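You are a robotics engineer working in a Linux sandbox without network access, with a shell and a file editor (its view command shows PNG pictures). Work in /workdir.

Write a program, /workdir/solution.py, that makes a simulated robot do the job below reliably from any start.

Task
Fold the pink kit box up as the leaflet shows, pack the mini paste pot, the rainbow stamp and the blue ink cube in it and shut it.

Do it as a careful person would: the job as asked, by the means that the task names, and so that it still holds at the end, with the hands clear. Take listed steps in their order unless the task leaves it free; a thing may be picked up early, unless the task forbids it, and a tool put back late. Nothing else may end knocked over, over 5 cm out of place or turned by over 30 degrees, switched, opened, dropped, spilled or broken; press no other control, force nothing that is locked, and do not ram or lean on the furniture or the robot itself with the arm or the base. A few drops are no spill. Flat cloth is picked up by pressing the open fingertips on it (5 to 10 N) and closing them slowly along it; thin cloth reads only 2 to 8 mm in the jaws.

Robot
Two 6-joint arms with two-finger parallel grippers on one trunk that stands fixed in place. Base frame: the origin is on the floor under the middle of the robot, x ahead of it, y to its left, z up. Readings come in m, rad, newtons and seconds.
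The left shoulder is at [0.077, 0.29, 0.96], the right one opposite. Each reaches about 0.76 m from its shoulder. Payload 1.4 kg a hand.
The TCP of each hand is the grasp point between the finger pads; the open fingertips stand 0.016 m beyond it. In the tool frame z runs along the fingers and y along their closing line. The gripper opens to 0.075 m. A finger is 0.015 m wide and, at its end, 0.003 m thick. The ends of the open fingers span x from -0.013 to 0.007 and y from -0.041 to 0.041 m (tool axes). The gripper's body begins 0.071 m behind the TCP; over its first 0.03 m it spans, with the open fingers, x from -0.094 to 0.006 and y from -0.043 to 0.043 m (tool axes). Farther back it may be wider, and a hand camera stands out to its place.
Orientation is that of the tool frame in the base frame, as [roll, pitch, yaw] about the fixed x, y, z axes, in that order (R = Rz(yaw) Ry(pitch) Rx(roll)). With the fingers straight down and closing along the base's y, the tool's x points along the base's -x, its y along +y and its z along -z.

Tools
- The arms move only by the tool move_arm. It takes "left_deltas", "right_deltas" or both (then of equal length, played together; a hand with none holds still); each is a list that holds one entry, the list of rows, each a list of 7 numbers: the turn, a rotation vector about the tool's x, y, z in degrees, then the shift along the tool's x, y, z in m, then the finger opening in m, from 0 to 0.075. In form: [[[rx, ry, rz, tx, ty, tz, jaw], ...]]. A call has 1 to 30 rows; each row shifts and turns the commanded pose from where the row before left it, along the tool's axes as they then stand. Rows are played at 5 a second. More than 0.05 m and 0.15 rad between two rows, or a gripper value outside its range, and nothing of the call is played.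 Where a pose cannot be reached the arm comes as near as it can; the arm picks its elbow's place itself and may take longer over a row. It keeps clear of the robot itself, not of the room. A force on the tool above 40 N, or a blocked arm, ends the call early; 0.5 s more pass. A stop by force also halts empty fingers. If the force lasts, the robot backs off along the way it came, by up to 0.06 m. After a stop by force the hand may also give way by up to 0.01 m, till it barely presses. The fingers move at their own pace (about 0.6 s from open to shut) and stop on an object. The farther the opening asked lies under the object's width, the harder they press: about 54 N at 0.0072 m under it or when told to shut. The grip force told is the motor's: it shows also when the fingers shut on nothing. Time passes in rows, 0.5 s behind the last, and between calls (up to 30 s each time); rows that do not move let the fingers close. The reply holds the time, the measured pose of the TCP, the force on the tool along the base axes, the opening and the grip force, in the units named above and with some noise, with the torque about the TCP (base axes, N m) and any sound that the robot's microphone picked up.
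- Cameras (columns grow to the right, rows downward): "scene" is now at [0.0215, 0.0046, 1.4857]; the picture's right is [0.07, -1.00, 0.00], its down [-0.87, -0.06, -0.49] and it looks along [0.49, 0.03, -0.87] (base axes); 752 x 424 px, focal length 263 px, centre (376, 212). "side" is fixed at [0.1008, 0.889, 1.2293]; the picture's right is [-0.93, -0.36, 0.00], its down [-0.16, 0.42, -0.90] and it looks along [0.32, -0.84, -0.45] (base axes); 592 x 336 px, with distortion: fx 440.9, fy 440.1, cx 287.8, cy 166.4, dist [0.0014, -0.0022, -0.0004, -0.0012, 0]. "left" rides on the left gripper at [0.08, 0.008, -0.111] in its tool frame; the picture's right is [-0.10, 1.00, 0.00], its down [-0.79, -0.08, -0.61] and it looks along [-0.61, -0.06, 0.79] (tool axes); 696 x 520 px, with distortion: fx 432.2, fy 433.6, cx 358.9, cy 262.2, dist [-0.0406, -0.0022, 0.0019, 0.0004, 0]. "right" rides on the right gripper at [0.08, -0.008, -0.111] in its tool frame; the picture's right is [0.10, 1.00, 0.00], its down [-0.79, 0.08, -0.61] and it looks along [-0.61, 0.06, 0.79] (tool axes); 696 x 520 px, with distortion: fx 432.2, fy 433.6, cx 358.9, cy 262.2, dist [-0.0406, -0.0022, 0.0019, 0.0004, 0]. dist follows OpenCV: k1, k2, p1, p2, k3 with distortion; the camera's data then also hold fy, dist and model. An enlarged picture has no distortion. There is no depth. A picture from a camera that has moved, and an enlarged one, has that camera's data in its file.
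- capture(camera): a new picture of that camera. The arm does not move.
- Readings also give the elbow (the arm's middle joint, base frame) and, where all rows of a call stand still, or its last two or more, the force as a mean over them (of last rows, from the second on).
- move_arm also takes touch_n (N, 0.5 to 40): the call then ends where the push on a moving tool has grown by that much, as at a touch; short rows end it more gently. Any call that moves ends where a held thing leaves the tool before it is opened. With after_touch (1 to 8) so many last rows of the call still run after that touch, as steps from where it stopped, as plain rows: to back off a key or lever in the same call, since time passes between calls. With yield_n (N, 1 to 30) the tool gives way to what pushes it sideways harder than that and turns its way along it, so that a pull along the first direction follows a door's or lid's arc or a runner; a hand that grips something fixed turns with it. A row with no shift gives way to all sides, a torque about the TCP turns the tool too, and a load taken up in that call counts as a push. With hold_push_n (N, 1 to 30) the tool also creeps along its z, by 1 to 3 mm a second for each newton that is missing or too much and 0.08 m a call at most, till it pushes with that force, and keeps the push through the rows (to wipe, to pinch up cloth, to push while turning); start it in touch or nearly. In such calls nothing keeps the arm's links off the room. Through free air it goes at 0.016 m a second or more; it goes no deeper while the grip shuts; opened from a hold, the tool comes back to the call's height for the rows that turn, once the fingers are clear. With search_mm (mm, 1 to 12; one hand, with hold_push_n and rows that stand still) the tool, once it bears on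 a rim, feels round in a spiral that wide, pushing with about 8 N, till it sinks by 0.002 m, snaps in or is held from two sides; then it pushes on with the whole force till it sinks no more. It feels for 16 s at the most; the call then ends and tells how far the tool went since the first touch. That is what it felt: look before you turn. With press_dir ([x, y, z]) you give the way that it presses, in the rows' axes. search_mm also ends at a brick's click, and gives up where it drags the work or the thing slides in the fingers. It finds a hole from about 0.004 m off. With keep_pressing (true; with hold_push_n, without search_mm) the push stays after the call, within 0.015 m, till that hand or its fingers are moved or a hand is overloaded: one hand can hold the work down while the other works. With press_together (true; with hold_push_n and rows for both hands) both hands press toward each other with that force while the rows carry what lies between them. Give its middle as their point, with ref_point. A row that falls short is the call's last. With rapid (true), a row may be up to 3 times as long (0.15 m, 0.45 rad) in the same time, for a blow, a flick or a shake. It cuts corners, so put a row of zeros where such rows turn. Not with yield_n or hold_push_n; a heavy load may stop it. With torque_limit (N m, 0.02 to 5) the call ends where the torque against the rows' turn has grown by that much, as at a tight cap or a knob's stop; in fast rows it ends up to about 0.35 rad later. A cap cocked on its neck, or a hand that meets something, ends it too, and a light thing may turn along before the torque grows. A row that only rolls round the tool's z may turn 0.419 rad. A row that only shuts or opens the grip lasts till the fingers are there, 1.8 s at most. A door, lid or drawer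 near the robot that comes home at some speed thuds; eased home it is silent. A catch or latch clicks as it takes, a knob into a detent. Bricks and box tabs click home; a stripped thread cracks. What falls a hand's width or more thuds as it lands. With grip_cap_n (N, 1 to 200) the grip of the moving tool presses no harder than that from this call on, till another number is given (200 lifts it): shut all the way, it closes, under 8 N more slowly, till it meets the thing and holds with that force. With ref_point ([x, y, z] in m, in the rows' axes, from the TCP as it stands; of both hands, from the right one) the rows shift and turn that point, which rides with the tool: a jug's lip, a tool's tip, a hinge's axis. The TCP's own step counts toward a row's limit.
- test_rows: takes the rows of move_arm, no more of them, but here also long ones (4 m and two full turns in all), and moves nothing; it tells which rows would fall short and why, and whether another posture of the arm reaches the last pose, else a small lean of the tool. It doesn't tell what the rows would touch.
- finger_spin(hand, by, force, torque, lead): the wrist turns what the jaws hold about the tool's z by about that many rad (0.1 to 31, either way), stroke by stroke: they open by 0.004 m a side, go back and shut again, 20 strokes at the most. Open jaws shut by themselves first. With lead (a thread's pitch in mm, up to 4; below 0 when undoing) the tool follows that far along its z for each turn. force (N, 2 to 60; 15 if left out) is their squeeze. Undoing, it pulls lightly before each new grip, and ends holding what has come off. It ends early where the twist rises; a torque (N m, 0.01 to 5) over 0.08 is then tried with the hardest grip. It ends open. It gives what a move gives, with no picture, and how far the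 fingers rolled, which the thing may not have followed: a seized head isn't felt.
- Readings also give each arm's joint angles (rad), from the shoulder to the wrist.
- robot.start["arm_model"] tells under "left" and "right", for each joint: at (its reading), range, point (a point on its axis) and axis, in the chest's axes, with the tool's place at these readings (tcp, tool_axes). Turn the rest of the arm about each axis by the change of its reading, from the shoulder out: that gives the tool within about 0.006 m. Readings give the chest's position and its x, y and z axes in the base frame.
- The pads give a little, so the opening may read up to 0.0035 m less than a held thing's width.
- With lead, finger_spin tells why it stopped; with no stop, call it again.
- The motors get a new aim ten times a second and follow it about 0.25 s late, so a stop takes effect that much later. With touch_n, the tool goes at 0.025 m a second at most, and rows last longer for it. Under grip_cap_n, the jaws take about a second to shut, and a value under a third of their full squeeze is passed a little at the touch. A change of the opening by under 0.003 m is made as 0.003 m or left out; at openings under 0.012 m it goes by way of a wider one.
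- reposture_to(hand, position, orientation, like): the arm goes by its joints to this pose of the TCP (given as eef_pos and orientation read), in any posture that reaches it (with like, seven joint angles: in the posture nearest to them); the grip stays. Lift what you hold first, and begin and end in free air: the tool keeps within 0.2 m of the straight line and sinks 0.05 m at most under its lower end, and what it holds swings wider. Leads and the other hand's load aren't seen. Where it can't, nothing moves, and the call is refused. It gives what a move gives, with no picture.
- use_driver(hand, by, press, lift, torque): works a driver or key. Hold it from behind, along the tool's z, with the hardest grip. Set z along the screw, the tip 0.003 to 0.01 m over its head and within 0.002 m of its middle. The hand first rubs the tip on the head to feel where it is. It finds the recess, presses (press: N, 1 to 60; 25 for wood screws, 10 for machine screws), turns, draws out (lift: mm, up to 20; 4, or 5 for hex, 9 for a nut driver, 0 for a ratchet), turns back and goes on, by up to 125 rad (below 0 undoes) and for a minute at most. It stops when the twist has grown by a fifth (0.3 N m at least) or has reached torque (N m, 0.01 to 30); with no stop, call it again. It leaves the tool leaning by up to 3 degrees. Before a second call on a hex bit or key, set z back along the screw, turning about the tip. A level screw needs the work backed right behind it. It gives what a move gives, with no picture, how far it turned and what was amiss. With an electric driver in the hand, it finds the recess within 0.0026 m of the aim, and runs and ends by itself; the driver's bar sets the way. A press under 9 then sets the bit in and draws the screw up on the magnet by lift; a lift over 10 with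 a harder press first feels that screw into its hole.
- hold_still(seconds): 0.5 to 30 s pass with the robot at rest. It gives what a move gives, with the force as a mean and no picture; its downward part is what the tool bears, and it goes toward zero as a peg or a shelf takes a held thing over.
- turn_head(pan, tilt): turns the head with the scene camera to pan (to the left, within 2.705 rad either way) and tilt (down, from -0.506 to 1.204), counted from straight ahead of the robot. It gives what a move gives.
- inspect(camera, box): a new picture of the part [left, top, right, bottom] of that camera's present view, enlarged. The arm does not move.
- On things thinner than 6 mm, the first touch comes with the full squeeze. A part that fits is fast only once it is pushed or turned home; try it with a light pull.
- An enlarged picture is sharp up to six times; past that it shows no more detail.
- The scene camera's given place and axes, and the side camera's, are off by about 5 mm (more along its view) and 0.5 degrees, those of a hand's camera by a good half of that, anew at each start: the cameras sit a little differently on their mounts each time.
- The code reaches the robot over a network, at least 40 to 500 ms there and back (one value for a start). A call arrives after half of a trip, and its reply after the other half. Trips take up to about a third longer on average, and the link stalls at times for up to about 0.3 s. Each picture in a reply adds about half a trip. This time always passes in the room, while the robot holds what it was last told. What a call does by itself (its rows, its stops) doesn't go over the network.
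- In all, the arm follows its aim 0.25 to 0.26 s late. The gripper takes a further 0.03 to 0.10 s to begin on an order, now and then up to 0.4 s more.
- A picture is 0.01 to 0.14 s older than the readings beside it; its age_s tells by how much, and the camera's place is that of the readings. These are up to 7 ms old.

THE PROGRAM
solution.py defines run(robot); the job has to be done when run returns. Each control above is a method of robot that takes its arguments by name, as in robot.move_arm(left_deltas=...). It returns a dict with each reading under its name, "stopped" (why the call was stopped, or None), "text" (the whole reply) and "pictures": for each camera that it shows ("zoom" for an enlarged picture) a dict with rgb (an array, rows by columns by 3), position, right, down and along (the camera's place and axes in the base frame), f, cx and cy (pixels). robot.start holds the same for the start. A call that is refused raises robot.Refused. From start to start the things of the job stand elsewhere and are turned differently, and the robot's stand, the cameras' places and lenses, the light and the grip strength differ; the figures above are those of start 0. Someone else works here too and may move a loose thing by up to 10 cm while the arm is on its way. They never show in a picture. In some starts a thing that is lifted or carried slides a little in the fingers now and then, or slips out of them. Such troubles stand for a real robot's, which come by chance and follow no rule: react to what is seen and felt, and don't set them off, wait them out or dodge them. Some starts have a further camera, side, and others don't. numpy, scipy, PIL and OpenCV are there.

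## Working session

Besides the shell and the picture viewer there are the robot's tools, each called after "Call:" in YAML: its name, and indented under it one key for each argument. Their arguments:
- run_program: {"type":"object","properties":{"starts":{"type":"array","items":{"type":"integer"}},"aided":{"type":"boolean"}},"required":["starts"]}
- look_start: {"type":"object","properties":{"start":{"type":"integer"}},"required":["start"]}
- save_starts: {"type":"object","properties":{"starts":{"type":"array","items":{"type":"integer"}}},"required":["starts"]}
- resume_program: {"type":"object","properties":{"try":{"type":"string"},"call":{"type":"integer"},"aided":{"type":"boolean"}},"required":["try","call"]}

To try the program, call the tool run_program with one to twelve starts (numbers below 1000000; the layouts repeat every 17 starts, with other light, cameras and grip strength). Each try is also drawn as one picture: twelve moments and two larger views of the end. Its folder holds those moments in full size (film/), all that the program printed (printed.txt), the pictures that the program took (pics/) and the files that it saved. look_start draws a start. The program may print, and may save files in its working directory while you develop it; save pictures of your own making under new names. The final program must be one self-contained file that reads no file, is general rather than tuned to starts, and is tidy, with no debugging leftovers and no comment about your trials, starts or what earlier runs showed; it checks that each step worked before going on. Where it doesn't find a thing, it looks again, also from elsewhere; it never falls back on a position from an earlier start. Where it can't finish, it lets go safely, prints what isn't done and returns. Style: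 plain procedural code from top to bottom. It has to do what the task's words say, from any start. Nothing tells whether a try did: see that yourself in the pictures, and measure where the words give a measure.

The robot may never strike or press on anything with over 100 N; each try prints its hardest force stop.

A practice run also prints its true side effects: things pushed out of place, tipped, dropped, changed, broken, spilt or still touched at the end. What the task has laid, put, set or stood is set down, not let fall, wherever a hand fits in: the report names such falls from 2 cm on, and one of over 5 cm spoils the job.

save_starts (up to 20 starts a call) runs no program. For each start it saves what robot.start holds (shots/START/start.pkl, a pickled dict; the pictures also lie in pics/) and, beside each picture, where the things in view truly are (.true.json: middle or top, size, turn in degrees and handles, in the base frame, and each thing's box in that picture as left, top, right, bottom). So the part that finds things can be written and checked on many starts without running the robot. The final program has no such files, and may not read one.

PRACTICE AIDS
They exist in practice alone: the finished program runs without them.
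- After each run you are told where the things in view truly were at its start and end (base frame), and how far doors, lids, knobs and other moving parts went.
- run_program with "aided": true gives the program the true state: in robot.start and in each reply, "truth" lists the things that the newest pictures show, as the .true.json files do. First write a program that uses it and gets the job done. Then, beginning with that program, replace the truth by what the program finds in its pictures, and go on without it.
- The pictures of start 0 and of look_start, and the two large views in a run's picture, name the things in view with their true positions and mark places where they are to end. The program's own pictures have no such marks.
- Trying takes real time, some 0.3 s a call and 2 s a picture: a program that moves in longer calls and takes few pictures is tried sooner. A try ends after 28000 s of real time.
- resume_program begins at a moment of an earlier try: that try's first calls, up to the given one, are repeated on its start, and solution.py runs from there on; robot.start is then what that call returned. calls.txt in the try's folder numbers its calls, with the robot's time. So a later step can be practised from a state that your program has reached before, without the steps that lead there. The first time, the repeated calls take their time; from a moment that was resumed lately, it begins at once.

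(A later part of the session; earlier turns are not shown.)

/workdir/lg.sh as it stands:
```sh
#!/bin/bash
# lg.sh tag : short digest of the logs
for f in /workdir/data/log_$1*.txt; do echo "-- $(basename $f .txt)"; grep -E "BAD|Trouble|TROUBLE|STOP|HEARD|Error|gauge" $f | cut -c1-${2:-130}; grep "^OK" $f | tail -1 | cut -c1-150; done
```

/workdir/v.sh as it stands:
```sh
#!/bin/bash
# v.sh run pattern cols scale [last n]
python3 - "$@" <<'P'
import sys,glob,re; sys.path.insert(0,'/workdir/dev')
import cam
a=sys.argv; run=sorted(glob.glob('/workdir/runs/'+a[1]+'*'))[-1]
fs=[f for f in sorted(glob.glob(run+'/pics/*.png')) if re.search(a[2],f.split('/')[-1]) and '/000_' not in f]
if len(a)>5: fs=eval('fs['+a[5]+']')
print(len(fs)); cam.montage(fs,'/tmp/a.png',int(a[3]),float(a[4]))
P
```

View /tmp/a.png

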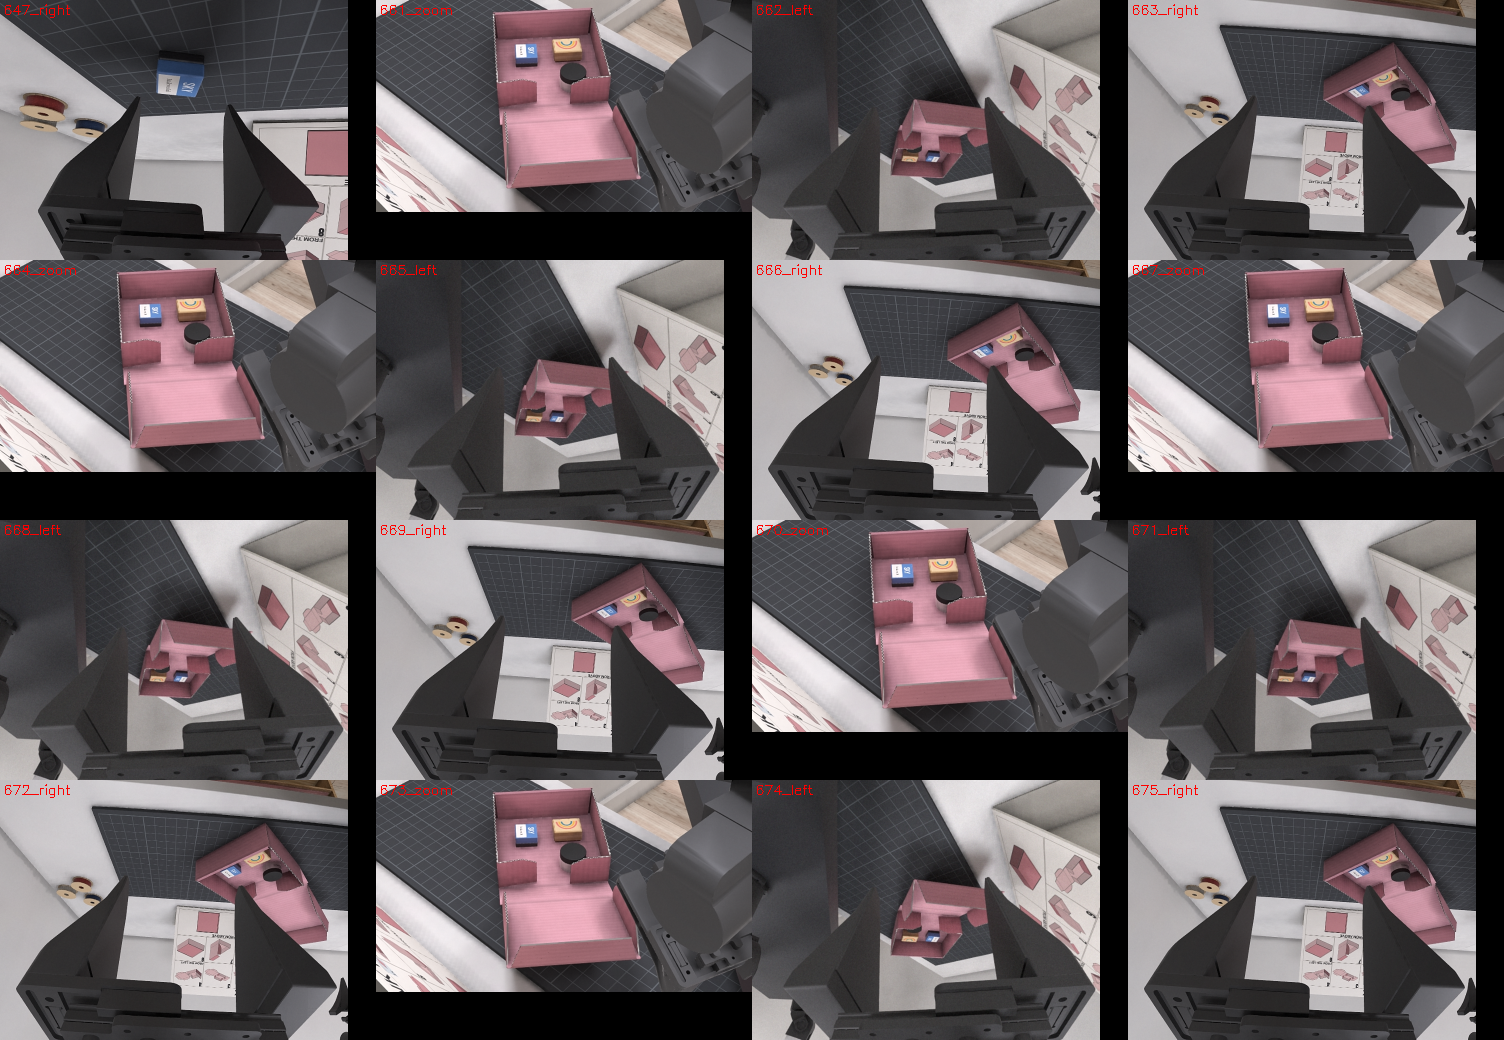

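Call:
run_program:
  starts: [3060,3062,3067]
  aided: true

```text
start 3060: the program ran to its end; ended at 1285 s after 634 calls; force stops 0; side effects: none; picture: runs/074_start3060/film.png
truly, at the start (base frame, m): pink kit box middle [0.322, 0.087, 0.739], turned 34.0 degrees; mini paste pot middle [0.407, -0.169, 0.749], turned -32.0 degrees; pink kit box inside top [0.321, 0.088, 0.74], turned 34.0 degrees; rainbow stamp middle [0.496, -0.224, 0.749], turned 139.0 degrees; blue ink cube middle [0.641, 0.037, 0.748], turned -88.0 degrees; pink kit box left side middle [0.232, 0.028, 0.739], turned to -0.0 degrees (shut 90.0, open 0.0); pink kit box back wall middle [0.261, 0.18, 0.739], turned to -0.0 degrees (shut 90.0, open 0.0); pink kit box left back ear middle [0.172, 0.12, 0.739], turned to 0.0 degrees (shut 90.0, open 0.0); black project board middle [0.367, 0.105, 0.734], turned -44.0 degrees; pink kit box left front ear middle [0.294, -0.065, 0.739], turned to -0.0 degrees (shut 90.0, open 0.0); pink kit box inner wall middle [0.414, -0.052, 0.739], turned to 0.0 degrees (shut 90.0, open 0.0); pink kit box right side middle [0.411, 0.146, 0.739], turned to -0.0 degrees (shut 90.0, open 0.0); pink kit box front wall middle [0.383, -0.005, 0.739], turned to -0.0 degrees (shut 90.0, open 0.0); pink kit box right back ear middle [0.35, 0.238, 0.739], turned to 0.0 degrees (shut 90.0, open 0.0); pink kit box wall top middle [0.399, -0.029, 0.739], turned to 0.0 degrees (shut 90.0, open 0.0); pink kit box lid middle [0.201, 0.269, 0.739], turned to 0.0 degrees (shut 90.0, open 0.0)
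truly, at the end (base frame, m): pink kit box middle [0.382, 0.028, 0.739], turned 5.0 degrees; mini paste pot middle [0.348, -0.002, 0.754], turned -74.0 degrees; pink kit box inside top [0.382, 0.029, 0.74], turned 5.0 degrees; rainbow stamp middle [0.416, 0.005, 0.751], turned -175.0 degrees; blue ink cube middle [0.417, 0.068, 0.75], turned -85.0 degrees; shut purple tin middle [0.085, 0.552, 0.74], turned -33.0 degrees; shut green tin middle [0.164, 0.624, 0.74], turned -40.0 degrees; pink kit box wall top middle [0.389, -0.054, 0.791], turned to 86.1 degrees (shut 90.0, open 0.0); pink kit box left front ear middle [0.337, -0.059, 0.765], turned to 89.6 degrees (shut 90.0, open 0.0); pink kit box front wall middle [0.389, -0.057, 0.765], turned to 89.5 degrees (shut 90.0, open 0.0); pink kit box inner wall middle [0.389, -0.051, 0.766], turned to 93.1 degrees (shut 90.0, open 0.0); pink kit box lid flap middle [0.389, -0.048, 0.763], turned to 85.6 degrees (shut 90.0, open 0.0); shut orange tin middle [0.082, 0.636, 0.74], turned -65.0 degrees; pink kit box right front ear middle [0.441, -0.05, 0.765], turned to 89.6 degrees (shut 90.0, open 0.0); pink kit box left side middle [0.301, 0.021, 0.765], turned to 89.6 degrees (shut 90.0, open 0.0); pink kit box left lid wing middle [0.305, 0.024, 0.767], turned to 92.6 degrees (shut 90.0, open 0.0)
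truly, parts that move: pink kit box left side turns from 90 (shut) to 0 (open) degrees: -0 at the start, -0 to 143.4 on the way, 89.6 at the end; pink kit box back wall turns from 90 (shut) to 0 (open) degrees: -0 at the start, -10.4 to 90.5 on the way, 90.5 at the end; pink kit box left back ear turns from 90 (shut) to 0 (open) degrees: 0 at the start, -6.5 to 151.9 on the way, 90 at the end; pink kit box left front ear turns from 90 (shut) to 0 (open) degrees: -0 at the start, -6.4 to 157.4 on the way, 89.6 at the end; pink kit box inner wall turns from 90 (shut) to 0 (open) degrees: 0 at the start, 0 to 105.8 on the way, 93.1 at the end; pink kit box right side turns from 90 (shut) to 0 (open) degrees: -0 at the start, -0 to 143.7 on the way, 89.5 at the end; pink kit box front wall turns from 90 (shut) to 0 (open) degrees: -0 at the start, -0 to 90.7 on the way, 89.5 at the end; pink kit box right back ear turns from 90 (shut) to 0 (open) degrees: 0 at the start, -7 to 172 on the way, 98.2 at the end

start 3062: the program ran to its end; ended at 1486 s after 650 calls; force stops 0; side effects: none; picture: runs/074_start3062/film.png
truly, at the start (base frame, m): pink kit box middle [0.35, 0.104, 0.739], turned 47.0 degrees; mini paste pot middle [0.586, 0.061, 0.752], turned -40.0 degrees; pink kit box inside top [0.349, 0.105, 0.74], turned 47.0 degrees; rainbow stamp middle [0.41, -0.118, 0.749], turned 60.0 degrees; blue ink cube middle [0.599, -0.055, 0.748], turned 25.0 degrees; pink kit box left front ear middle [0.359, -0.05, 0.739], turned to -0.0 degrees (shut 90.0, open 0.0); black project board middle [0.345, 0.115, 0.734], turned -43.0 degrees; pink kit box back wall middle [0.268, 0.179, 0.739], turned to -0.0 degrees (shut 90.0, open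 0.0); pink kit box left side middle [0.277, 0.025, 0.739], turned to -0.0 degrees (shut 90.0, open 0.0); pink kit box left back ear middle [0.196, 0.1, 0.739], turned to 0.0 degrees (shut 90.0, open 0.0); pink kit box right side middle [0.422, 0.183, 0.739], turned to -0.0 degrees (shut 90.0, open 0.0); pink kit box right back ear middle [0.341, 0.257, 0.739], turned to 0.0 degrees (shut 90.0, open 0.0); pink kit box front wall middle [0.431, 0.029, 0.739], turned to -0.0 degrees (shut 90.0, open 0.0); pink kit box wall top middle [0.452, 0.01, 0.739], turned to -0.0 degrees (shut 90.0, open 0.0); pink kit box inner wall middle [0.472, -0.009, 0.739], turned to -0.0 degrees (shut 90.0, open 0.0); pink kit box lid middle [0.19, 0.251, 0.739], turned to 0.0 degrees (shut 90.0, open 0.0)
truly, at the end (base frame, m): pink kit box middle [0.381, 0.033, 0.739], turned 6.0 degrees; mini paste pot middle [0.414, 0.009, 0.754], turned 8.0 degrees; pink kit box inside top [0.381, 0.034, 0.74], turned 6.0 degrees; rainbow stamp middle [0.353, 0.0, 0.751], turned 6.0 degrees; blue ink cube middle [0.411, 0.077, 0.75], turned 93.0 degrees; shut green tin middle [0.164, 0.624, 0.74], turned -40.0 degrees; pink kit box wall top middle [0.39, -0.049, 0.791], turned to 82.4 degrees (shut 90.0, open 0.0); pink kit box left front ear middle [0.339, -0.055, 0.765], turned to 89.6 degrees (shut 90.0, open 0.0); pink kit box front wall middle [0.39, -0.052, 0.765], turned to 89.5 degrees (shut 90.0, open 0.0); pink kit box inner wall middle [0.39, -0.047, 0.766], turned to 96.7 degrees (shut 90.0, open 0.0); pink kit box lid flap middle [0.39, -0.043, 0.763], turned to 86.0 degrees (shut 90.0, open 0.0); pink kit box right front ear middle [0.442, -0.044, 0.765], turned to 89.6 degrees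 (shut 90.0, open 0.0); pink kit box left side middle [0.301, 0.024, 0.765], turned to 89.7 degrees (shut 90.0, open 0.0); pink kit box left lid wing middle [0.305, 0.027, 0.767], turned to 92.5 degrees (shut 90.0, open 0.0); pink kit box lid middle [0.381, 0.038, 0.788], turned to 94.0 degrees (shut 90.0, open 0.0); box leaflet middle [0.586, 0.327, 0.863], turned -45.0 degrees
truly, parts that move: pink kit box left front ear turns from 90 (shut) to 0 (open) degrees: -0 at the start, -6.4 to 156.8 on the way, 89.6 at the end; pink kit box back wall turns from 90 (shut) to 0 (open) degrees: -0 at the start, -3.3 to 90.5 on the way, 90.5 at the end; pink kit box left side turns from 90 (shut) to 0 (open) degrees: -0 at the start, -0 to 143.1 on the way, 89.7 at the end; pink kit box left back ear turns from 90 (shut) to 0 (open) degrees: 0 at the start, -6.4 to 151.9 on the way, 89.5 at the end; pink kit box right side turns from 90 (shut) to 0 (open) degrees: -0 at the start, -0 to 144.3 on the way, 89.5 at the end; pink kit box right back ear turns from 90 (shut) to 0 (open) degrees: 0 at the start, -8 to 172 on the way, 98.2 at the end; pink kit box front wall turns from 90 (shut) to 0 (open) degrees: -0 at the start, -0 to 90.6 on the way, 89.5 at the end; pink kit box wall top turns from 90 (shut) to 0 (open) degrees: -0 at the start, -0 to 92.6 on the way, 82.4 at the end

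start 3067: the program ran to its end; ended at 1355 s after 676 calls; force stops 0; side effects: none; picture: runs/074_start3067/film.png
truly, at the start (base frame, m): pink kit box middle [0.363, 0.152, 0.739], turned -4.0 degrees; mini paste pot middle [0.282, -0.278, 0.752], turned -75.0 degrees; pink kit box inside top [0.363, 0.153, 0.74], turned -4.0 degrees; rainbow stamp middle [0.345, -0.205, 0.749], turned 107.0 degrees; blue ink cube middle [0.22, -0.165, 0.745], turned -40.0 degrees; pink kit box left front ear middle [0.249, 0.048, 0.739], turned to -0.0 degrees (shut 90.0, open 0.0); pink kit box inner wall middle [0.352, -0.015, 0.739], turned to 0.0 degrees (shut 90.0, open 0.0); pink kit box front wall middle [0.356, 0.042, 0.739], turned to -0.0 degrees (shut 90.0, open 0.0); pink kit box left side middle [0.257, 0.16, 0.739], turned to -0.0 degrees (shut 90.0, open 0.0); pink kit box wall top middle [0.354, 0.013, 0.739], turned to 0.0 degrees (shut 90.0, open 0.0); black project board middle [0.385, 0.106, 0.734], turned -89.0 degrees; red ribbon reel middle [0.5, -0.37, 0.739], turned -90.0 degrees; pink kit box right front ear middle [0.462, 0.033, 0.739], turned to -0.0 degrees (shut 90.0, open 0.0); pink kit box left back ear middle [0.265, 0.269, 0.739], turned to 0.0 degrees (shut 90.0, open 0.0); pink kit box right side middle [0.47, 0.145, 0.739], turned to -0.0 degrees (shut 90.0, open 0.0); pink kit box back wall middle [0.371, 0.263, 0.739], turned to -0.0 degrees (shut 90.0, open 0.0)
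truly, at the end (base frame, m): pink kit box middle [0.376, 0.03, 0.739], turned 5.0 degrees; mini paste pot middle [0.344, -0.003, 0.754], turned -161.0 degrees; pink kit box inside top [0.376, 0.031, 0.74], turned 5.0 degrees; rainbow stamp middle [0.338, 0.062, 0.751], turned 6.0 degrees; blue ink cube middle [0.409, 0.009, 0.75], turned 35.0 degrees; pink kit box wall top middle [0.384, -0.052, 0.791], turned to 85.1 degrees (shut 90.0, open 0.0); pink kit box left front ear middle [0.332, -0.057, 0.765], turned to 89.6 degrees (shut 90.0, open 0.0); pink kit box front wall middle [0.384, -0.054, 0.765], turned to 89.5 degrees (shut 90.0, open 0.0); pink kit box inner wall middle [0.384, -0.049, 0.766], turned to 94.0 degrees (shut 90.0, open 0.0); pink kit box lid flap middle [0.384, -0.046, 0.763], turned to 86.4 degrees (shut 90.0, open 0.0); red ribbon reel middle [0.5, -0.37, 0.739], turned -90.0 degrees; pink kit box right front ear middle [0.436, -0.047, 0.765], turned to 89.6 degrees (shut 90.0, open 0.0); pink kit box left side middle [0.295, 0.022, 0.765], turned to 89.5 degrees (shut 90.0, open 0.0); pink kit box left lid wing middle [0.3, 0.025, 0.767], turned to 92.8 degrees (shut 90.0, open 0.0); pink kit box lid middle [0.376, 0.035, 0.788], turned to 93.7 degrees (shut 90.0, open 0.0); shut purple tin middle [0.5, 0.63, 0.74], turned -78.0 degrees
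truly, parts that move: pink kit box left front ear turns from 90 (shut) to 0 (open) degrees: -0 at the start, -6.4 to 159.5 on the way, 89.6 at the end; pink kit box inner wall turns from 90 (shut) to 0 (open) degrees: 0 at the start, 0 to 100.8 on the way, 94 at the end; pink kit box front wall turns from 90 (shut) to 0 (open) degrees: -0 at the start, -0.1 to 90.9 on the way, 89.5 at the end; pink kit box left side turns from 90 (shut) to 0 (open) degrees: -0 at the start, -5.5 to 143.6 on the way, 89.5 at the end; pink kit box wall top turns from 90 (shut) to 0 (open) degrees: 0 at the start, 0 to 93 on the way, 85.1 at the end; pink kit box right front ear turns from 90 (shut) to 0 (open) degrees: -0 at the start, -6.4 to 150.6 on the way, 89.6 at the end; pink kit box left back ear turns from 90 (shut) to 0 (open) degrees: 0 at the start, -6.5 to 150.9 on the way, 90 at the end; pink kit box right side turns from 90 (shut) to 0 (open) degrees: -0 at the start, -0 to 143.7 on the way, 89.5 at the end
```

```bash
cd /workdir; ./lg.sh m 160; grep -B12 -A6 "click" data/log_m7.txt | cut -c1-150; grep -A12 "== shut" data/log_m2.txt | cut -c1-170; grep "^OK" data/log_m2.txt | tail -3
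```

```text
-- log_m0
gauge [-0.9  0.8 -0.5] board [-1.6  2.2  0. ] 0.39 [ 0.1  0.1  0.   1.3  0.1 -0.7] [ 0.3  0.2  0.  -0.6  1.7  1. ]
HEARD 337 heard: click, click
STOP 526 stopped in row 6 (right hand): the held thing left the tool; the commanded pose is now the measured one
Trouble: stopped in row 6 (right hand): the held thing left the tool; the commanded pose is now the measured one
Trouble: the rainbow stamp has slipped out of the fingers
LOOK 634 lr  B 3/0.1>1/0.2 flap 88>95(86) llw 92>88(93) pot 8? BAD
OK shut the lid 634 fw=90 wt=90 iw=90 bw=88 l=94 flap=95 ls=90 lfe=90 lbe=81 llw=88 rs=90 rfe=90 rbe=99 rlw=89 1435s
-- log_m2
gauge [-0.2  0.3 -0.6] board [-1.6  1.7  0. ] 0.32 [ 0.1  0.6  0.2  1.1  0.  -2.1] [-0.2  0.4  0.3 -2.1 -0.7  0.2]
STOP 372 stopped in row 1 (right hand): the held thing left the tool; the commanded pose is now the measured one
HEARD 382 heard: click, click
LOOK 440 l H B 2/2.1>4/2.9 [1, -1, -4][-3, -1, 0] l 0>6(-2) cube 5 BAD
LOOK 482 l H B 4/0.9>4/0.6 [0, -4, -2][-1, 0, 0] cube 4 BAD
LOOK 516 l H B 4/1.4>4/0.6 [0, -4, -2][0, 0, 0] cube 4 BAD
OK shut the lid 650 fw=90 wt=90 iw=90 bw=86 l=92 flap=88 ls=90 lfe=90 lbe=88 llw=95 rs=90 rfe=90 rbe=93 rlw=93 1578s
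-- log_m7
gauge [ 0.5  0.  -0.2] board [-1.  -4.9 -0. ] 0.07 [-0.2 -0.4  0.5 -1.4 -0.4  0. ] [-0.6  0.4  0.  -2.6 -1.9  0.7]
LOOK 118 l  B 4/0.7>6/1.8 [-1, 0, -6][-2, 1, 0] ls 0>0(-3) BAD
LOOK 366 r H B 1/0.0>1/0.2 lfe 84>84(88) lbe 89>84(88) llw 13>8(16) BAD
STOP 375 stopped in row 1 (right hand): the held thing left the tool; the commanded pose is now the measured one
HEARD 385 heard: click, click
LOOK 503 l H B 2/3.6>6/5.0 [1, -1, -5][-5, 0, 0] l 5>19(7) llw 19>22(16) BAD
LOOK 532 l H B 1/1.1>8/1.3 [1, -7, -4][-1, 0, 0] lbe 88>82(88) BAD
Trouble: the right hand finds no way to hold the tray
Trouble: the right hand finds no way to hold the tray
LOOK 673 lr  B 3/0.1>4/0.1 [-3, 3, 0][0, 0, 0] llw 96>96(93) BAD
Trouble: the right hand finds no way to hold the tray
LOOK 676 lr  B 5/0.1>6/0.0 [4, 4, 0][0, 0, 0] llw 96>85(93) BAD
Trouble: could not shut the lid
OK pack the pot, the stamp and the cube 616 fw=90 wt=90 iw=90 bw=22 l=8 flap=62 ls=90 lfe=90 lbe=87 llw=93 rs=90 rfe=90 rbe=98 rlw=95 1345s
LOOK 350 r H B 1/0.7>1/0.1 llw 16>13(16) 
  up 352 -2 0 -5 g0.0 
  braced 353 0 3 -2 g1.1 
  borne 360 -4 -5 -3 g0.0 
  off 363 -1 -1 -4 g0.0 
LOOK 366 r H B 1/0.0>1/0.2 lfe 84>84(88) lbe 89>84(88) llw 13>8(16) BAD
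  at 367 0 0 -1 g69.7 
  up 368 -4 -2 -10 g69.9 
STOP 375 stopped in row 1 (right hand): the held thing left the tool; the commanded pose is now the measured one
  squeezed 377 -2 2 0 g13.5 
OK squeezed 377 fw=90 wt=90 iw=90 ls=90 lfe=90 lbe=84 llw=8 rs=90 rfe=90 rbe=86 768s
  shut 379 -1 0 0 g5.9 
HEARD 385 heard: click, click
  down 385 -2 -3 -16 g6.5 
  open 387 -2 -3 -15 g20.3 
LOOK 397 lr  B 2/0.7>2/0.5 
OK roll and lock the front wall 397 fw=90 wt=90 iw=90 ls=90 lfe=90 lbe=87 llw=16 rs=90 rfe=90 rbe=85 816s
== set the right back ear square
hold front wall right 0.209
== shut the lid
shut the lid left 3.86
hold the tray right 0.00
LOOK 602 r  B 2/0.0>2/0.1 stamp 6 
  held 607 0 0 0 g5.6 
LOOK 612 l H B 1/0.1>3/0.0 
  rise 615 -2 -2 -1 g0.0 
  fall 620 -2 -4 0 g0.0 
  fall 621 -4 -3 -2 g0.0 
  fall 622 -1 -3 1 g0.0 
LOOK 624 r  B 3/0.1>3/0.1 bw 90>95(90) l 62>56(62) flap 61>64(61) 
tuck the flap in right 0.88
LOOK 628 r  B 1/0.3>1/0.2 l 56>56(62) flap 64>68(61) 
OK fold the flap 539 fw=90 wt=90 iw=90 bw=23 l=6 flap=64 ls=90 lfe=90 lbe=86 llw=93 rs=90 rfe=90 rbe=99 rlw=93 1344s
OK pack the pot, the stamp and the cube 598 fw=90 wt=90 iw=90 bw=23 l=5 flap=64 ls=90 lfe=90 lbe=88 llw=94 rs=90 rfe=90 rbe=97 rlw=93 1443s
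OK shut the lid 650 fw=90 wt=90 iw=90 bw=86 l=92 flap=88 ls=90 lfe=90 lbe=88 llw=95 rs=90 rfe=90 rbe=93 rlw=93 1578s
```

```bash
cd /workdir/dev; cat geo.py
```

```text
# ---- the box: panels in the flat blank's frame (x across, y toward the lid) ------
CARD = 0.0015
SIDES = ['right side', 'left side']
FRONT = ['front wall', 'wall top', 'inner wall', 'left front ear', 'right front ear']
def both(half):
    """A symmetric outline from its right half."""
    return half + [(-x, y) for x, y in half[::-1]]
PANELS = {'floor': (None, (0, 0), (0, 1), both([(.081, -.0845), (.081, .0845)])),
          'front wall': ('floor', (0, -.0845), (0, -1), both([(.082, -.1366), (.082, -.0845)])),
          'wall top': ('front wall', (0, -.1366), (0, -1), both([(.079, -.1413), (.079, -.1366)])),
          'inner wall': ('wall top', (0, -.1413), (0, -1), both([(.076, -.1918), (.0788, -.1413)])),
          'back wall': ('floor', (0, .0845), (0, 1), both([(.082, .0845), (.082, .1369)])),
          'lid': ('back wall', (0, .1369), (0, 1), both([(.0775, .1369), (.0775, .299)])),
          'flap': ('lid', (0, .299), (0, 1), both([(.073, .299), (.0615, .3422)]))}
for s, w in ((-1, 'left '), (1, 'right ')):
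    for name, parent, at, out, shape in (
            ('side', 'floor', (.081, 0), (s, 0), [(.081, -.0826), (.1332, -.0826), (.1332, .0826), (.081, .0826)]),
            ('front ear', w + 'side', (.1075, -.0822), (0, -1), [(.0832, -.1418), (.1215, -.1418), (.1318, -.1218), (.1318, -.0822), (.0832, -.0822)]),
            ('back ear', w + 'side', (.1075, .0822), (0, 1), [(.0832, .0822), (.1318, .0822), (.1318, .119), (.1215, .139), (.0832, .139)]),
            ('lid wing', 'lid', (.0775, .218), (s, 0), [(.0775, .141), (.087, .1432), (.0955, .149), (.1045, .161), (.1222, .19), (.1222, .2758), (.0775, .2932)])):
        PANELS[w + name] = (parent, (s * at[0], at[1]), out, [(s * x, y) for x, y in shape][::s])
def fold(name, deg):
    """The turn of a panel about its crease, in its parent's flat frame."""
    at = np.r_[PANELS[name][1], CARD / 2]
    return poses(turns(np.cross(np.r_[PANELS[name][2], 0], Z), deg), at, at)
def frames(B, ang):
    """The poses of all panels."""
    F = {'floor': B}
    for name, panel in list(PANELS.items())[1:]:
        F[name] = F[panel[0]] @ fold(name, ang[name])
    return F
def crease(name):
    """A point on a panel's crease, the way out from it and the way along it, in the flat frame."""
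    out = np.r_[PANELS[name][2], 0]
    return np.r_[PANELS[name][1], CARD / 2], out, np.cross(out, Z)
def state(B=None, ang={}):
    """The box's pose and angles, with some changes."""
    return (S['B'] if B is None else B), {**S['ang'], **ang}
def panel_path(name, states):
    """A panel's poses in these states of the box."""
    return np.array([frames(B, ang)[name] for B, ang in states])
def panel(name):
    """The present pose of a panel or a loose thing."""
    return S['things'][name] if name in SIZES else frames(S['B'], S['ang'])[name]
def level(M, at=(0, 0, 0)):
    """A pose turned upright about its own point `at`."""
    return poses(turns(Z, np.degrees(np.arctan2(M[1, 0], M[0, 0]))), tf(M, at), at)
def lying():
    """The box's pose once it is set straight down on the board."""
    return moved(level(S['B']), (S['board'] - S['B'])[2, 3] * Z)
def lifted():
    return (np.array(apart(S['B'], lying())) > [0.002, 2]).any()
def samples(shape):
    """Points along and within an outline."""
    c = np.array(shape); pts = [a + (b - a) * t for a, b in zip(c, np.roll(c, 1, 0)) for t in np.arange(0, 1, 0.009 / np.linalg.norm(b - a))]
    pts += [(x, y) for x in np.arange(c[:, 0].min() + 0.01, c[:, 0].max(), 0.013) for y in np.arange(c[:, 1].min() + 0.01, c[:, 1].max(), 0.013)
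            if cv2.pointPolygonTest(np.float32(c), (x, y), True) > 0.004]
    return np.c_[pts, np.full(len(pts), CARD / 2)]
DOTS = {name: samples(panel[3]) for name, panel in PANELS.items()}
POT, STAMP, CUBE = 'mini paste pot', 'rainbow stamp', 'blue ink cube'
SIZES = {POT: (0.04, 0.04, 0.028), STAMP: (0.045, 0.035, 0.022), CUBE: (0.035, 0.035, 0.02)}
def rim(name):
    """The outline of a thing's foot."""
    return (turns(Z, np.arange(0, 360, 22.5)) @ X)[:, :2] * 0.02 if name == POT else np.array(both([(0.5, -0.5), (0.5, 0.5)])) * SIZES[name][:2]
DOTS.update({name: np.vstack([samples(rim(name)) + z * size[2] * Z for z in (0.15, 1)]) for name, size in SIZES.items()})
DARK, WOOD, BLUE, WHITE, RED = range(5)
def tumbled(name, axis, deg):
    """The pose of a thing that has tipped over, on the spot where it would stand."""
    R = turns(axis, deg)
    return poses(R, np.abs(R[2]) @ SIZES[name] / 2 * Z, SIZES[name][2] / 2 * Z)
# the ways in which each thing may lie, upright first: its pose, the height at which its colour changes, and the colours below and above that
LIES = {POT: [(np.eye(4), 0.017, WHITE, DARK)] + [(tumbled(POT, X, deg), 0.011, DARK, WHITE) for deg in (0, 90)],
        STAMP: [(tumbled(STAMP, *turn), 0.004, RED, WOOD) for turn in ((X, 0), (X, 180), (X, 90), (Y, 90))],
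        CUBE: [(tumbled(CUBE, *turn), 0.01, DARK, BLUE) for turn in ((X, 0), (X, 180), (X, 90), (X, -90), (Y, 90), (Y, -90))]}
def is_round(name, lie):
    return name == POT and lie < 2
BOARD = np.array([0.16, 0.4])
def on_board(P):
    """How far the points lie inside the board's rim."""
    return (BOARD - np.abs(tf(inv(S['board']), P)[..., :2])).min(-1)
def cloud(skip=(), B=None, ang={}):
    """Points on the box (with some angles changed, some panels left out) and on the loose things."""
    F = {**frames(S['B'] if B is None else B, {**S['ang'], **ang}), **{n: M @ LIES[n][S['lie'][n]][0] for n, M in S['things'].items()}}
    return np.vstack([tf(F[n], DOTS[n]) for n in F if n not in skip] + [[0, 0, 0]])
# ---- clearance ---------------------------------------------------------------------
def hand_distance(P, jaw):
    """Distance (never too great) from points in the tool's frame to the gripper."""
    x, y, z = P[..., 0], np.abs(P[..., 1]), P[..., 2]; v = y - jaw / 2
    back = np.minimum(-0.729 * (x + 0.004) + 0.684 * (z - 0.016), -0.353 * (x + 0.05) + 0.936 * (z + 0.033))
    wide = np.linalg.norm(np.maximum(0, [x - 0.006, np.maximum(z - 0.016, -0.071 - z), np.maximum(-v, 0.94 * (v - np.interp(z, [-0.057, -0.013, 0.016], [0.022, 0.006, 0.003])))]), axis=0)
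    finger = np.maximum(wide, np.maximum(back, -0.095 - x))
    plate = np.linalg.norm(np.maximum(0, [np.abs(x + 0.044) - 0.05, y - 0.045, np.abs(z + 0.079) - 0.009]), axis=0)
    motor = np.linalg.norm([x + 0.044, y, np.maximum(0, np.abs(z + 0.145) - 0.04)], axis=0) - 0.031
    camera = np.linalg.norm([np.maximum(0, np.abs(x - 0.03) - 0.06), y, z + 0.122], axis=0) - np.interp(x, [0.05, 0.08], [0.016, 0.024])
    return np.minimum(np.minimum(finger, plate), np.minimum(motor, camera))
def hand_gap(G, jaw, P):
    """Clearance of a gripper from the points P."""
    return hand_distance((P - G[..., None, :3, 3]) @ G[..., :3, :3], jaw).min(-1)
HAND = np.vstack([np.linspace(a, b, 5) for s in (1, -1) for a, b in (([0.003, 0, 0.013, 0.004], [0.003, s * 0.022, -0.06, 0.004]), ([-0.003, 0, 0.013, 0.004], [-0.09, s * 0.022, -0.06, 0.004]),
                                                                     ([-0.085, s * 0.034, -0.08, 0.01], [-0.003, s * 0.034, -0.08, 0.01]))] +
                 [np.linspace([-0.044, 0, -0.1, 0.029], [-0.044, 0, -0.19, 0.029], 5), [[0.0895, 0, -0.122, 0.018], [0.05, 0, -0.122, 0.012], [0.015, 0, -0.122, 0.014]]])
SPREAD = np.outer(np.repeat([0.5, 0, -0.5, 0], [10, 5, 10, 13]), [0, 1, 0, 0])
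TIPS = [0, 5, 15, 20]
def arm_balls(h, G, jaw):
    """Balls (x, y, z, radius) that cover a hand, then its arm."""
    b = HAND + SPREAD * np.asarray(jaw)[..., None, None]; centres = arm_angles(S['arm'][h], G)[1]; out = [np.concatenate([b[..., :3] @ np.swapaxes(G[..., :3, :3], -1, -2) + G[..., None, :3, 3], np.broadcast_to(HAND[:, 3:], G.shape[:-2] + (len(HAND), 1))], -1)]
    for i, n, r in ((0, 3, 0.055), (1, 6, 0.042), (2, 1, 0.04), (3, 2, 0.038), (4, 1, 0.036)):
        c = centres[..., i, None, :] + (centres[..., i + 1, None, :] - centres[..., i, None, :]) * (np.arange(1, n + 1) / n)[:, None]
        out.append(np.concatenate([c, np.full(c.shape[:-1] + (1,), r)], -1))
    return np.concatenate(out, -2)
def swept(h, G, jaw):
    """The balls that cover an arm through a whole motion."""
    return arm_balls(h, G, jaw).reshape(-1, 4)
def beam_gap(b):
    """Clearance of balls from the beam that carries the arms."""
    return np.linalg.norm(np.maximum(0, [b[..., 0] - 0.15, b[..., 2] - 0.85, 0.798 - b[..., 2]]), axis=0) - b[..., 3]
def may_push(h, G, force):
    """Whether the robot will take the commands that make a hand push so from the poses G."""
    a = S['arm'][h]; q = postures(h, G); M, P, A = chain(a, q); sent = as_read(a, q + np.cross(A, tf(M, TIP)[..., None, :] - P) @ force / STIFF, 1)
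    return beam_gap(arm_balls(h, fk(a, sent), 0.02)).min(-1) > 0.018
def room_gap(h, G, b, shy=0):
    """Clearance of an arm's balls from the robot's beam (truly, and as the robot reckons), its shoulder, the table and what stands round the board."""
    r = b[..., 3]; u, v, z = np.moveaxis(tf(inv(S['board']), b[..., :3]), -1, 0)
    off = ((fk(S['arm'][h], as_read(S['arm'][h], postures(h, G), 1)) - G) @ [0, 0, -0.07, 1])[..., None, :]
    beam = np.minimum(beam_gap(b) - 0.004, beam_gap(b + off) - 0.015 - shy)
    leaflet = np.maximum(np.maximum(0.2 + 0.35 * z - u, z - 0.27), np.maximum(v - 0.32, -0.38 - v)) - r
    tins = np.maximum(np.maximum(0.42 - np.abs(v), z - np.where(v > 0, 0.04, 0.016)), 0.02 - u) - r
    bystanders = np.minimum(leaflet, tins)
    # where a loose thing stands, nothing else does
    for P in [M[:3, 3] for M in S['things'].values() if on_board(M[:3, 3]) < 0.02]:
        bystanders = np.maximum(bystanders, np.minimum(0.008, 0.085 - np.linalg.norm(b[..., :3] - P, axis=-1)))
    board = np.linalg.norm(np.maximum(0, [np.abs(u) - BOARD[0], np.abs(v) - BOARD[1], z]), axis=0)
    table = np.where(np.isin(np.arange(r.shape[-1]), TIPS), 1, np.minimum(board, z + 0.008) - r + 0.004)
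    shoulder = np.hypot(np.linalg.norm(b[..., :2] - S['arm'][h]['point'][0, :2], axis=-1), np.maximum(0, b[..., 2] - 1.02)) - r - 0.058 - shy
    return np.minimum(np.minimum.reduce([beam, bystanders, table, v + 0.6 - r]).min(-1), shoulder[..., :len(HAND)].min(-1))
def rival_of(h):
    """The balls that cover the other arm."""
    return swept(other(h), aim(other(h)), S['arm'][other(h)]['jaw'])
def gaps(G, balls, jaw, near, rival):
    """Clearance of each pose of a motion from the points `near` (one set, or one for each pose) and from the other arm."""
    sets = near if isinstance(near, list) else [near] * len(G); out = []
    for g, b, P, jaw in zip(G, balls, sets, np.broadcast_to(jaw, len(G))):
        close = P[np.linalg.norm(P - tf(g, [-0.02, 0, -0.08]), axis=1) < 0.17]
        out.append((min(hand_gap(g, jaw, close) if len(close) else 1, (cdist(b[-10:, :3], P[::3]) - b[-10:, 3:]).min()),
                    (cdist(b[:, :3], rival[:, :3]) - b[:, 3:] - rival[:, 3]).min() if len(rival) else 1))
    return np.array(out)
def best(h, G, jaw, cost=0, near=None, need=0.004, rival=None, tries=150):
    """Index and score of the best of the motions G (candidates by poses); the score is infinite if none will do."""
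    def ease(G):
        q = postures(h, G); free = margin(S['arm'][h], q, 'safe').min(1)
        return np.where((free > 0.07) & (np.abs(np.diff(q, axis=1)).max((1, 2), initial=0) < 2), 6 * np.maximum(0, 0.35 - free), np.inf)
    if len(G) == 0: return 0, np.inf
    score = cost + piecemeal(ease, G) + 0.8 * S['again'] * np.random.default_rng(S['again']).random(len(G)); ok = np.flatnonzero(np.isfinite(score))
    ok = ok[np.argsort(score[ok])[:1500]]; balls = arm_balls(h, G[ok], jaw); fixed = room_gap(h, G[ok], balls).min(1)
    score = score[ok] + 40 * np.maximum(0, 0.015 - fixed) + np.where(fixed < 0.003, np.inf, 0)
    near = cloud() if near is None else near; found = (0, np.inf)
    if rival is None: rival = rival_of(h)
    for n, i in enumerate(np.argsort(score)):
        if score[i] >= found[1] or (n > tries and found[1] < np.inf): break
        clear, away = gaps(G[ok[i]], balls[i], jaw, near, rival).min(0)
        total = score[i] + 100 * max(0, need + 0.008 - clear) + 40 * max(0, 0.05 - away)
        if clear >= need and away > 0.022 and total < found[1]: found = (ok[i], total)
    return found
def choose(what, h, G, *args, **kw):
    """Index of the best motion; it is trouble if there is none."""
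    i, score = best(h, G, *args, **kw)
    if score == np.inf: raise Trouble('the %s hand finds no way to %s' % (h, what))
    note(what, h, '%.2f' % score)
    return i
def stances(most, step=12):
    """Rotations of a tool that leans up to `most` degrees from straight down, any way round; and their lean."""
    a, b, roll = grid(np.arange(-5, 6) * step, np.arange(-5, 6) * step, np.arange(0, 360, 30)); lean = np.hypot(a, b); k = lean <= most
    return Rv(np.radians(np.c_[a, b, 0 * a][k])) @ turns(Z, roll[k]) @ DOWN, lean[k]
```

```bash
cd /workdir; sed -n '/== shut/,$p' data/log_m7.txt | cut -c1-170; ls runs/073_start3060/pics | grep png | awk -F_ '$1>470' | tr '\n' ' '; ./v.sh 073_start3060 '^5[2-9][0-9]_' 4 0.5 ':16'
```

```text
== shut the lid
shut the lid left 2.03
hold the tray right 0.00
LOOK 620 r  B 2/0.1>2/0.2 
  held 624 0 0 0 g5.7 
LOOK 629 l H B 2/0.3>2/0.3 
  rise 632 -2 0 -4 g0.0 
  fall 637 0 -2 0 g0.0 
  fall 638 -2 -1 0 g0.0 
  fall 639 -1 -2 1 g0.0 
LOOK 641 r  B 2/0.2>2/0.1 
tuck the flap in right 1.17
LOOK 645 r  B 1/0.2>4/0.0 
  flap 649 0 -1 -1 g0.0 
  flap 650 0 0 -1 g0.0 
  flap 651 0 4 -1 g0.0 
  end 652 0 4 -1 g0.0 
  in 655 -5 8 -11 g0.0 
  pressed 658 -5 5 -6 g0.0 
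LOOK 667 lr  B 3/0.3>3/0.0 llw 92>88(93) 
== shut the lid
shut the lid left 0.74
Trouble: the right hand finds no way to hold the tray
go shut_lid choose
LOOK 670 lr  B 3/0.0>3/0.1 llw 88>96(93) 
== shut the lid
shut the lid left 0.82
Trouble: the right hand finds no way to hold the tray
go shut_lid choose
LOOK 673 lr  B 3/0.1>4/0.1 [-3, 3, 0][0, 0, 0] llw 96>96(93) BAD
== shut the lid
shut the lid left 0.68
Trouble: the right hand finds no way to hold the tray
go shut_lid choose
LOOK 676 lr  B 5/0.1>6/0.0 [4, 4, 0][0, 0, 0] llw 96>85(93) BAD
Trouble: could not shut the lid
ensure
476_zoom.png 477_left.png 478_right.png 482_zoom.png 483_right.png 489_zoom.png 490_left.png 494_zoom.png 495_left.png 511_zoom.png 512_left.png 513_right.png 516_zoom.png 517_right.png 525_zoom.png 526_left.png 532_zoom.png 533_left.png 554_zoom.png 555_left.png 556_right.png 560_zoom.png 561_right.png 563_zoom.png 564_left.png 565_right.png 567_zoom.png 568_right.png 570_zoom.png 571_left.png 572_right.png 575_zoom.png 576_right.png 586_zoom.png 587_left.png 588_right.png 590_zoom.png 591_right.png 593_zoom.png 594_left.png 595_right.png 598_zoom.png 599_right.png 601_zoom.png 602_left.png 603_right.png 606_zoom.png 607_right.png 609_zoom.png 610_right.png 612_zoom.png 613_left.png 614_right.png 617_zoom.png 618_right.png 620_zoom.png 621_left.png 622_right.png 625_zoom.png 626_right.png 631_zoom.png 632_left.png 633_right.png 636_zoom.png 637_right.png 641_zoom.png 642_left.png 643_right.png 646_zoom.png 647_right.png 651_zoom.png 652_left.png 653_right.png 657_zoom.png 658_right.png 660_zoom.png 661_left.png 662_right.png 665_zoom.png 666_right.png 670_zoom.png 671_left.png 672_right.png 675_zoom.png 676_right.png 680_zoom.png 681_left.png 682_right.png 686_zoom.png 687_right.png 689_zoom.png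 690_left.png 691_right.png 694_zoom.png 695_right.png 697_zoom.png 698_left.png 699_right.png 702_zoom.png 703_right.png 707_zoom.png 708_left.png 709_right.png 16
```

View /tmp/a.png

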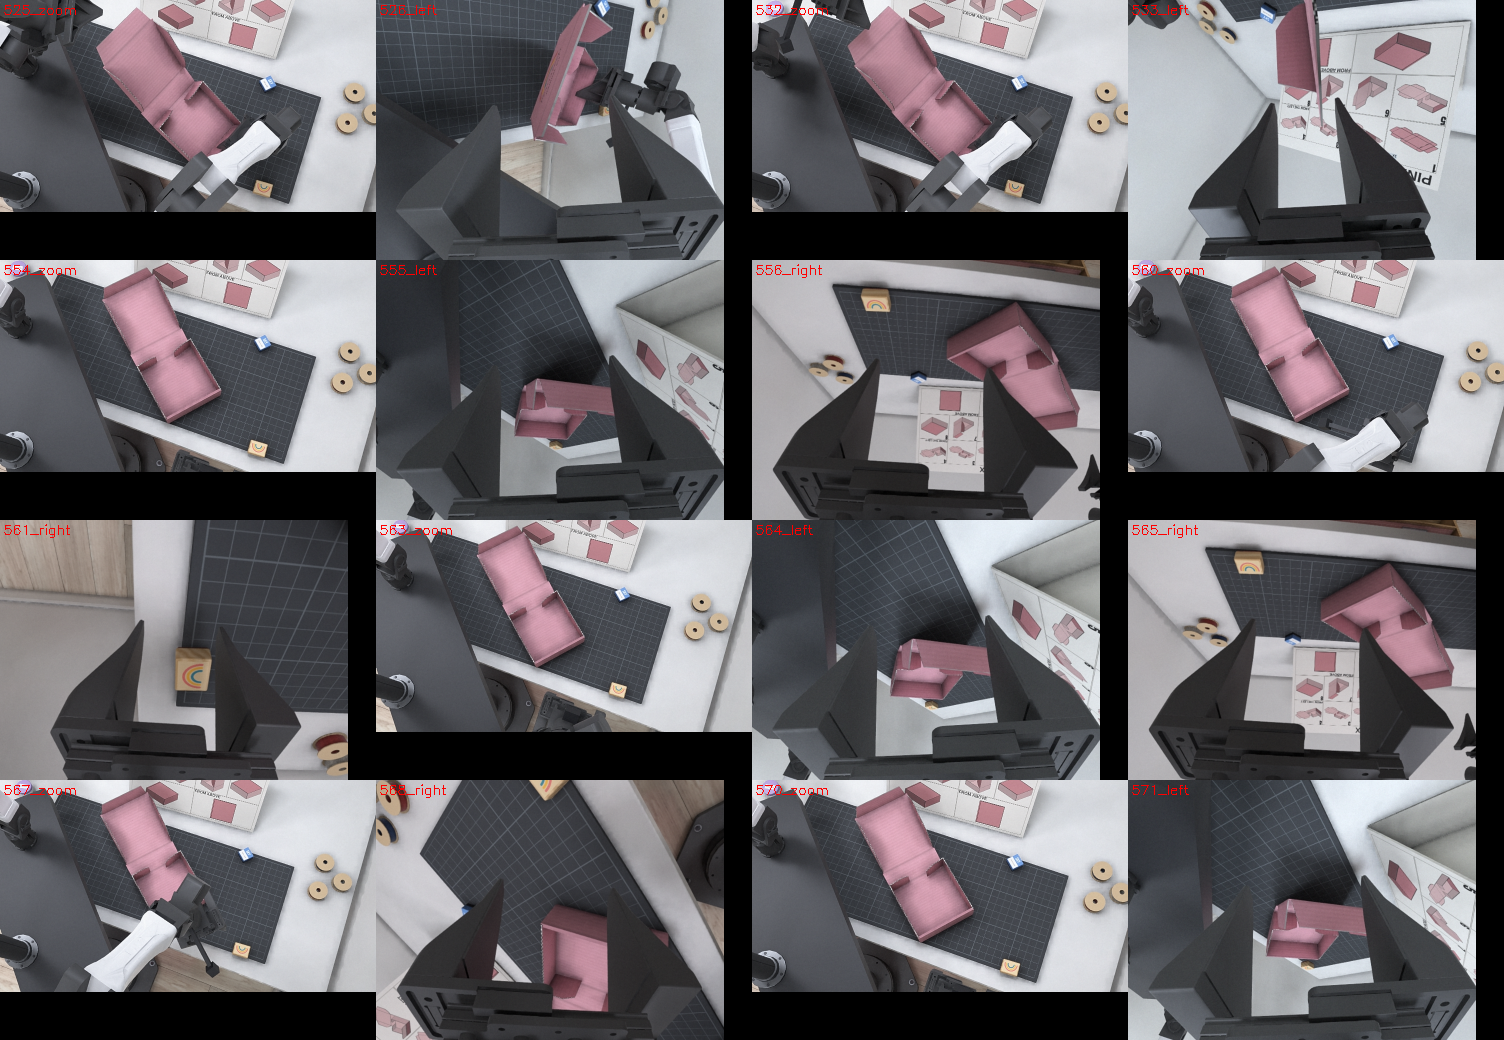

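```bash
cd /workdir; ls runs/073_start3060/pics | grep png | awk -F_ '$1>70 && $1<470' | tr '\n' ' '; ./v.sh 073_start3060 '^(07[6-9]|0[89][0-9]|1[0-4][0-9])_(zoom|right)' 4 0.5 ':16'
```

```text
072_zoom.png 073_zoom.png 074_left.png 075_right.png 079_zoom.png 080_right.png 097_zoom.png 098_left.png 099_right.png 103_zoom.png 104_right.png 107_zoom.png 108_left.png 109_right.png 118_zoom.png 119_right.png 145_zoom.png 146_left.png 169_zoom.png 170_left.png 171_right.png 174_zoom.png 175_left.png 197_zoom.png 198_left.png 199_right.png 204_zoom.png 205_left.png 220_zoom.png 221_left.png 222_right.png 228_zoom.png 229_right.png 247_zoom.png 248_left.png 249_right.png 255_zoom.png 256_left.png 278_zoom.png 279_left.png 280_right.png 285_zoom.png 286_right.png 301_zoom.png 302_left.png 303_right.png 308_zoom.png 309_left.png 324_zoom.png 325_left.png 326_right.png 329_zoom.png 330_right.png 344_zoom.png 345_left.png 346_right.png 349_zoom.png 350_left.png 359_zoom.png 360_right.png 379_zoom.png 380_right.png 408_zoom.png 409_left.png 411_right.png 414_zoom.png 415_right.png 424_zoom.png 425_left.png 440_zoom.png 441_left.png 442_right.png 445_zoom.png 446_right.png 453_zoom.png 454_left.png 460_zoom.png 461_left.png 11
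```

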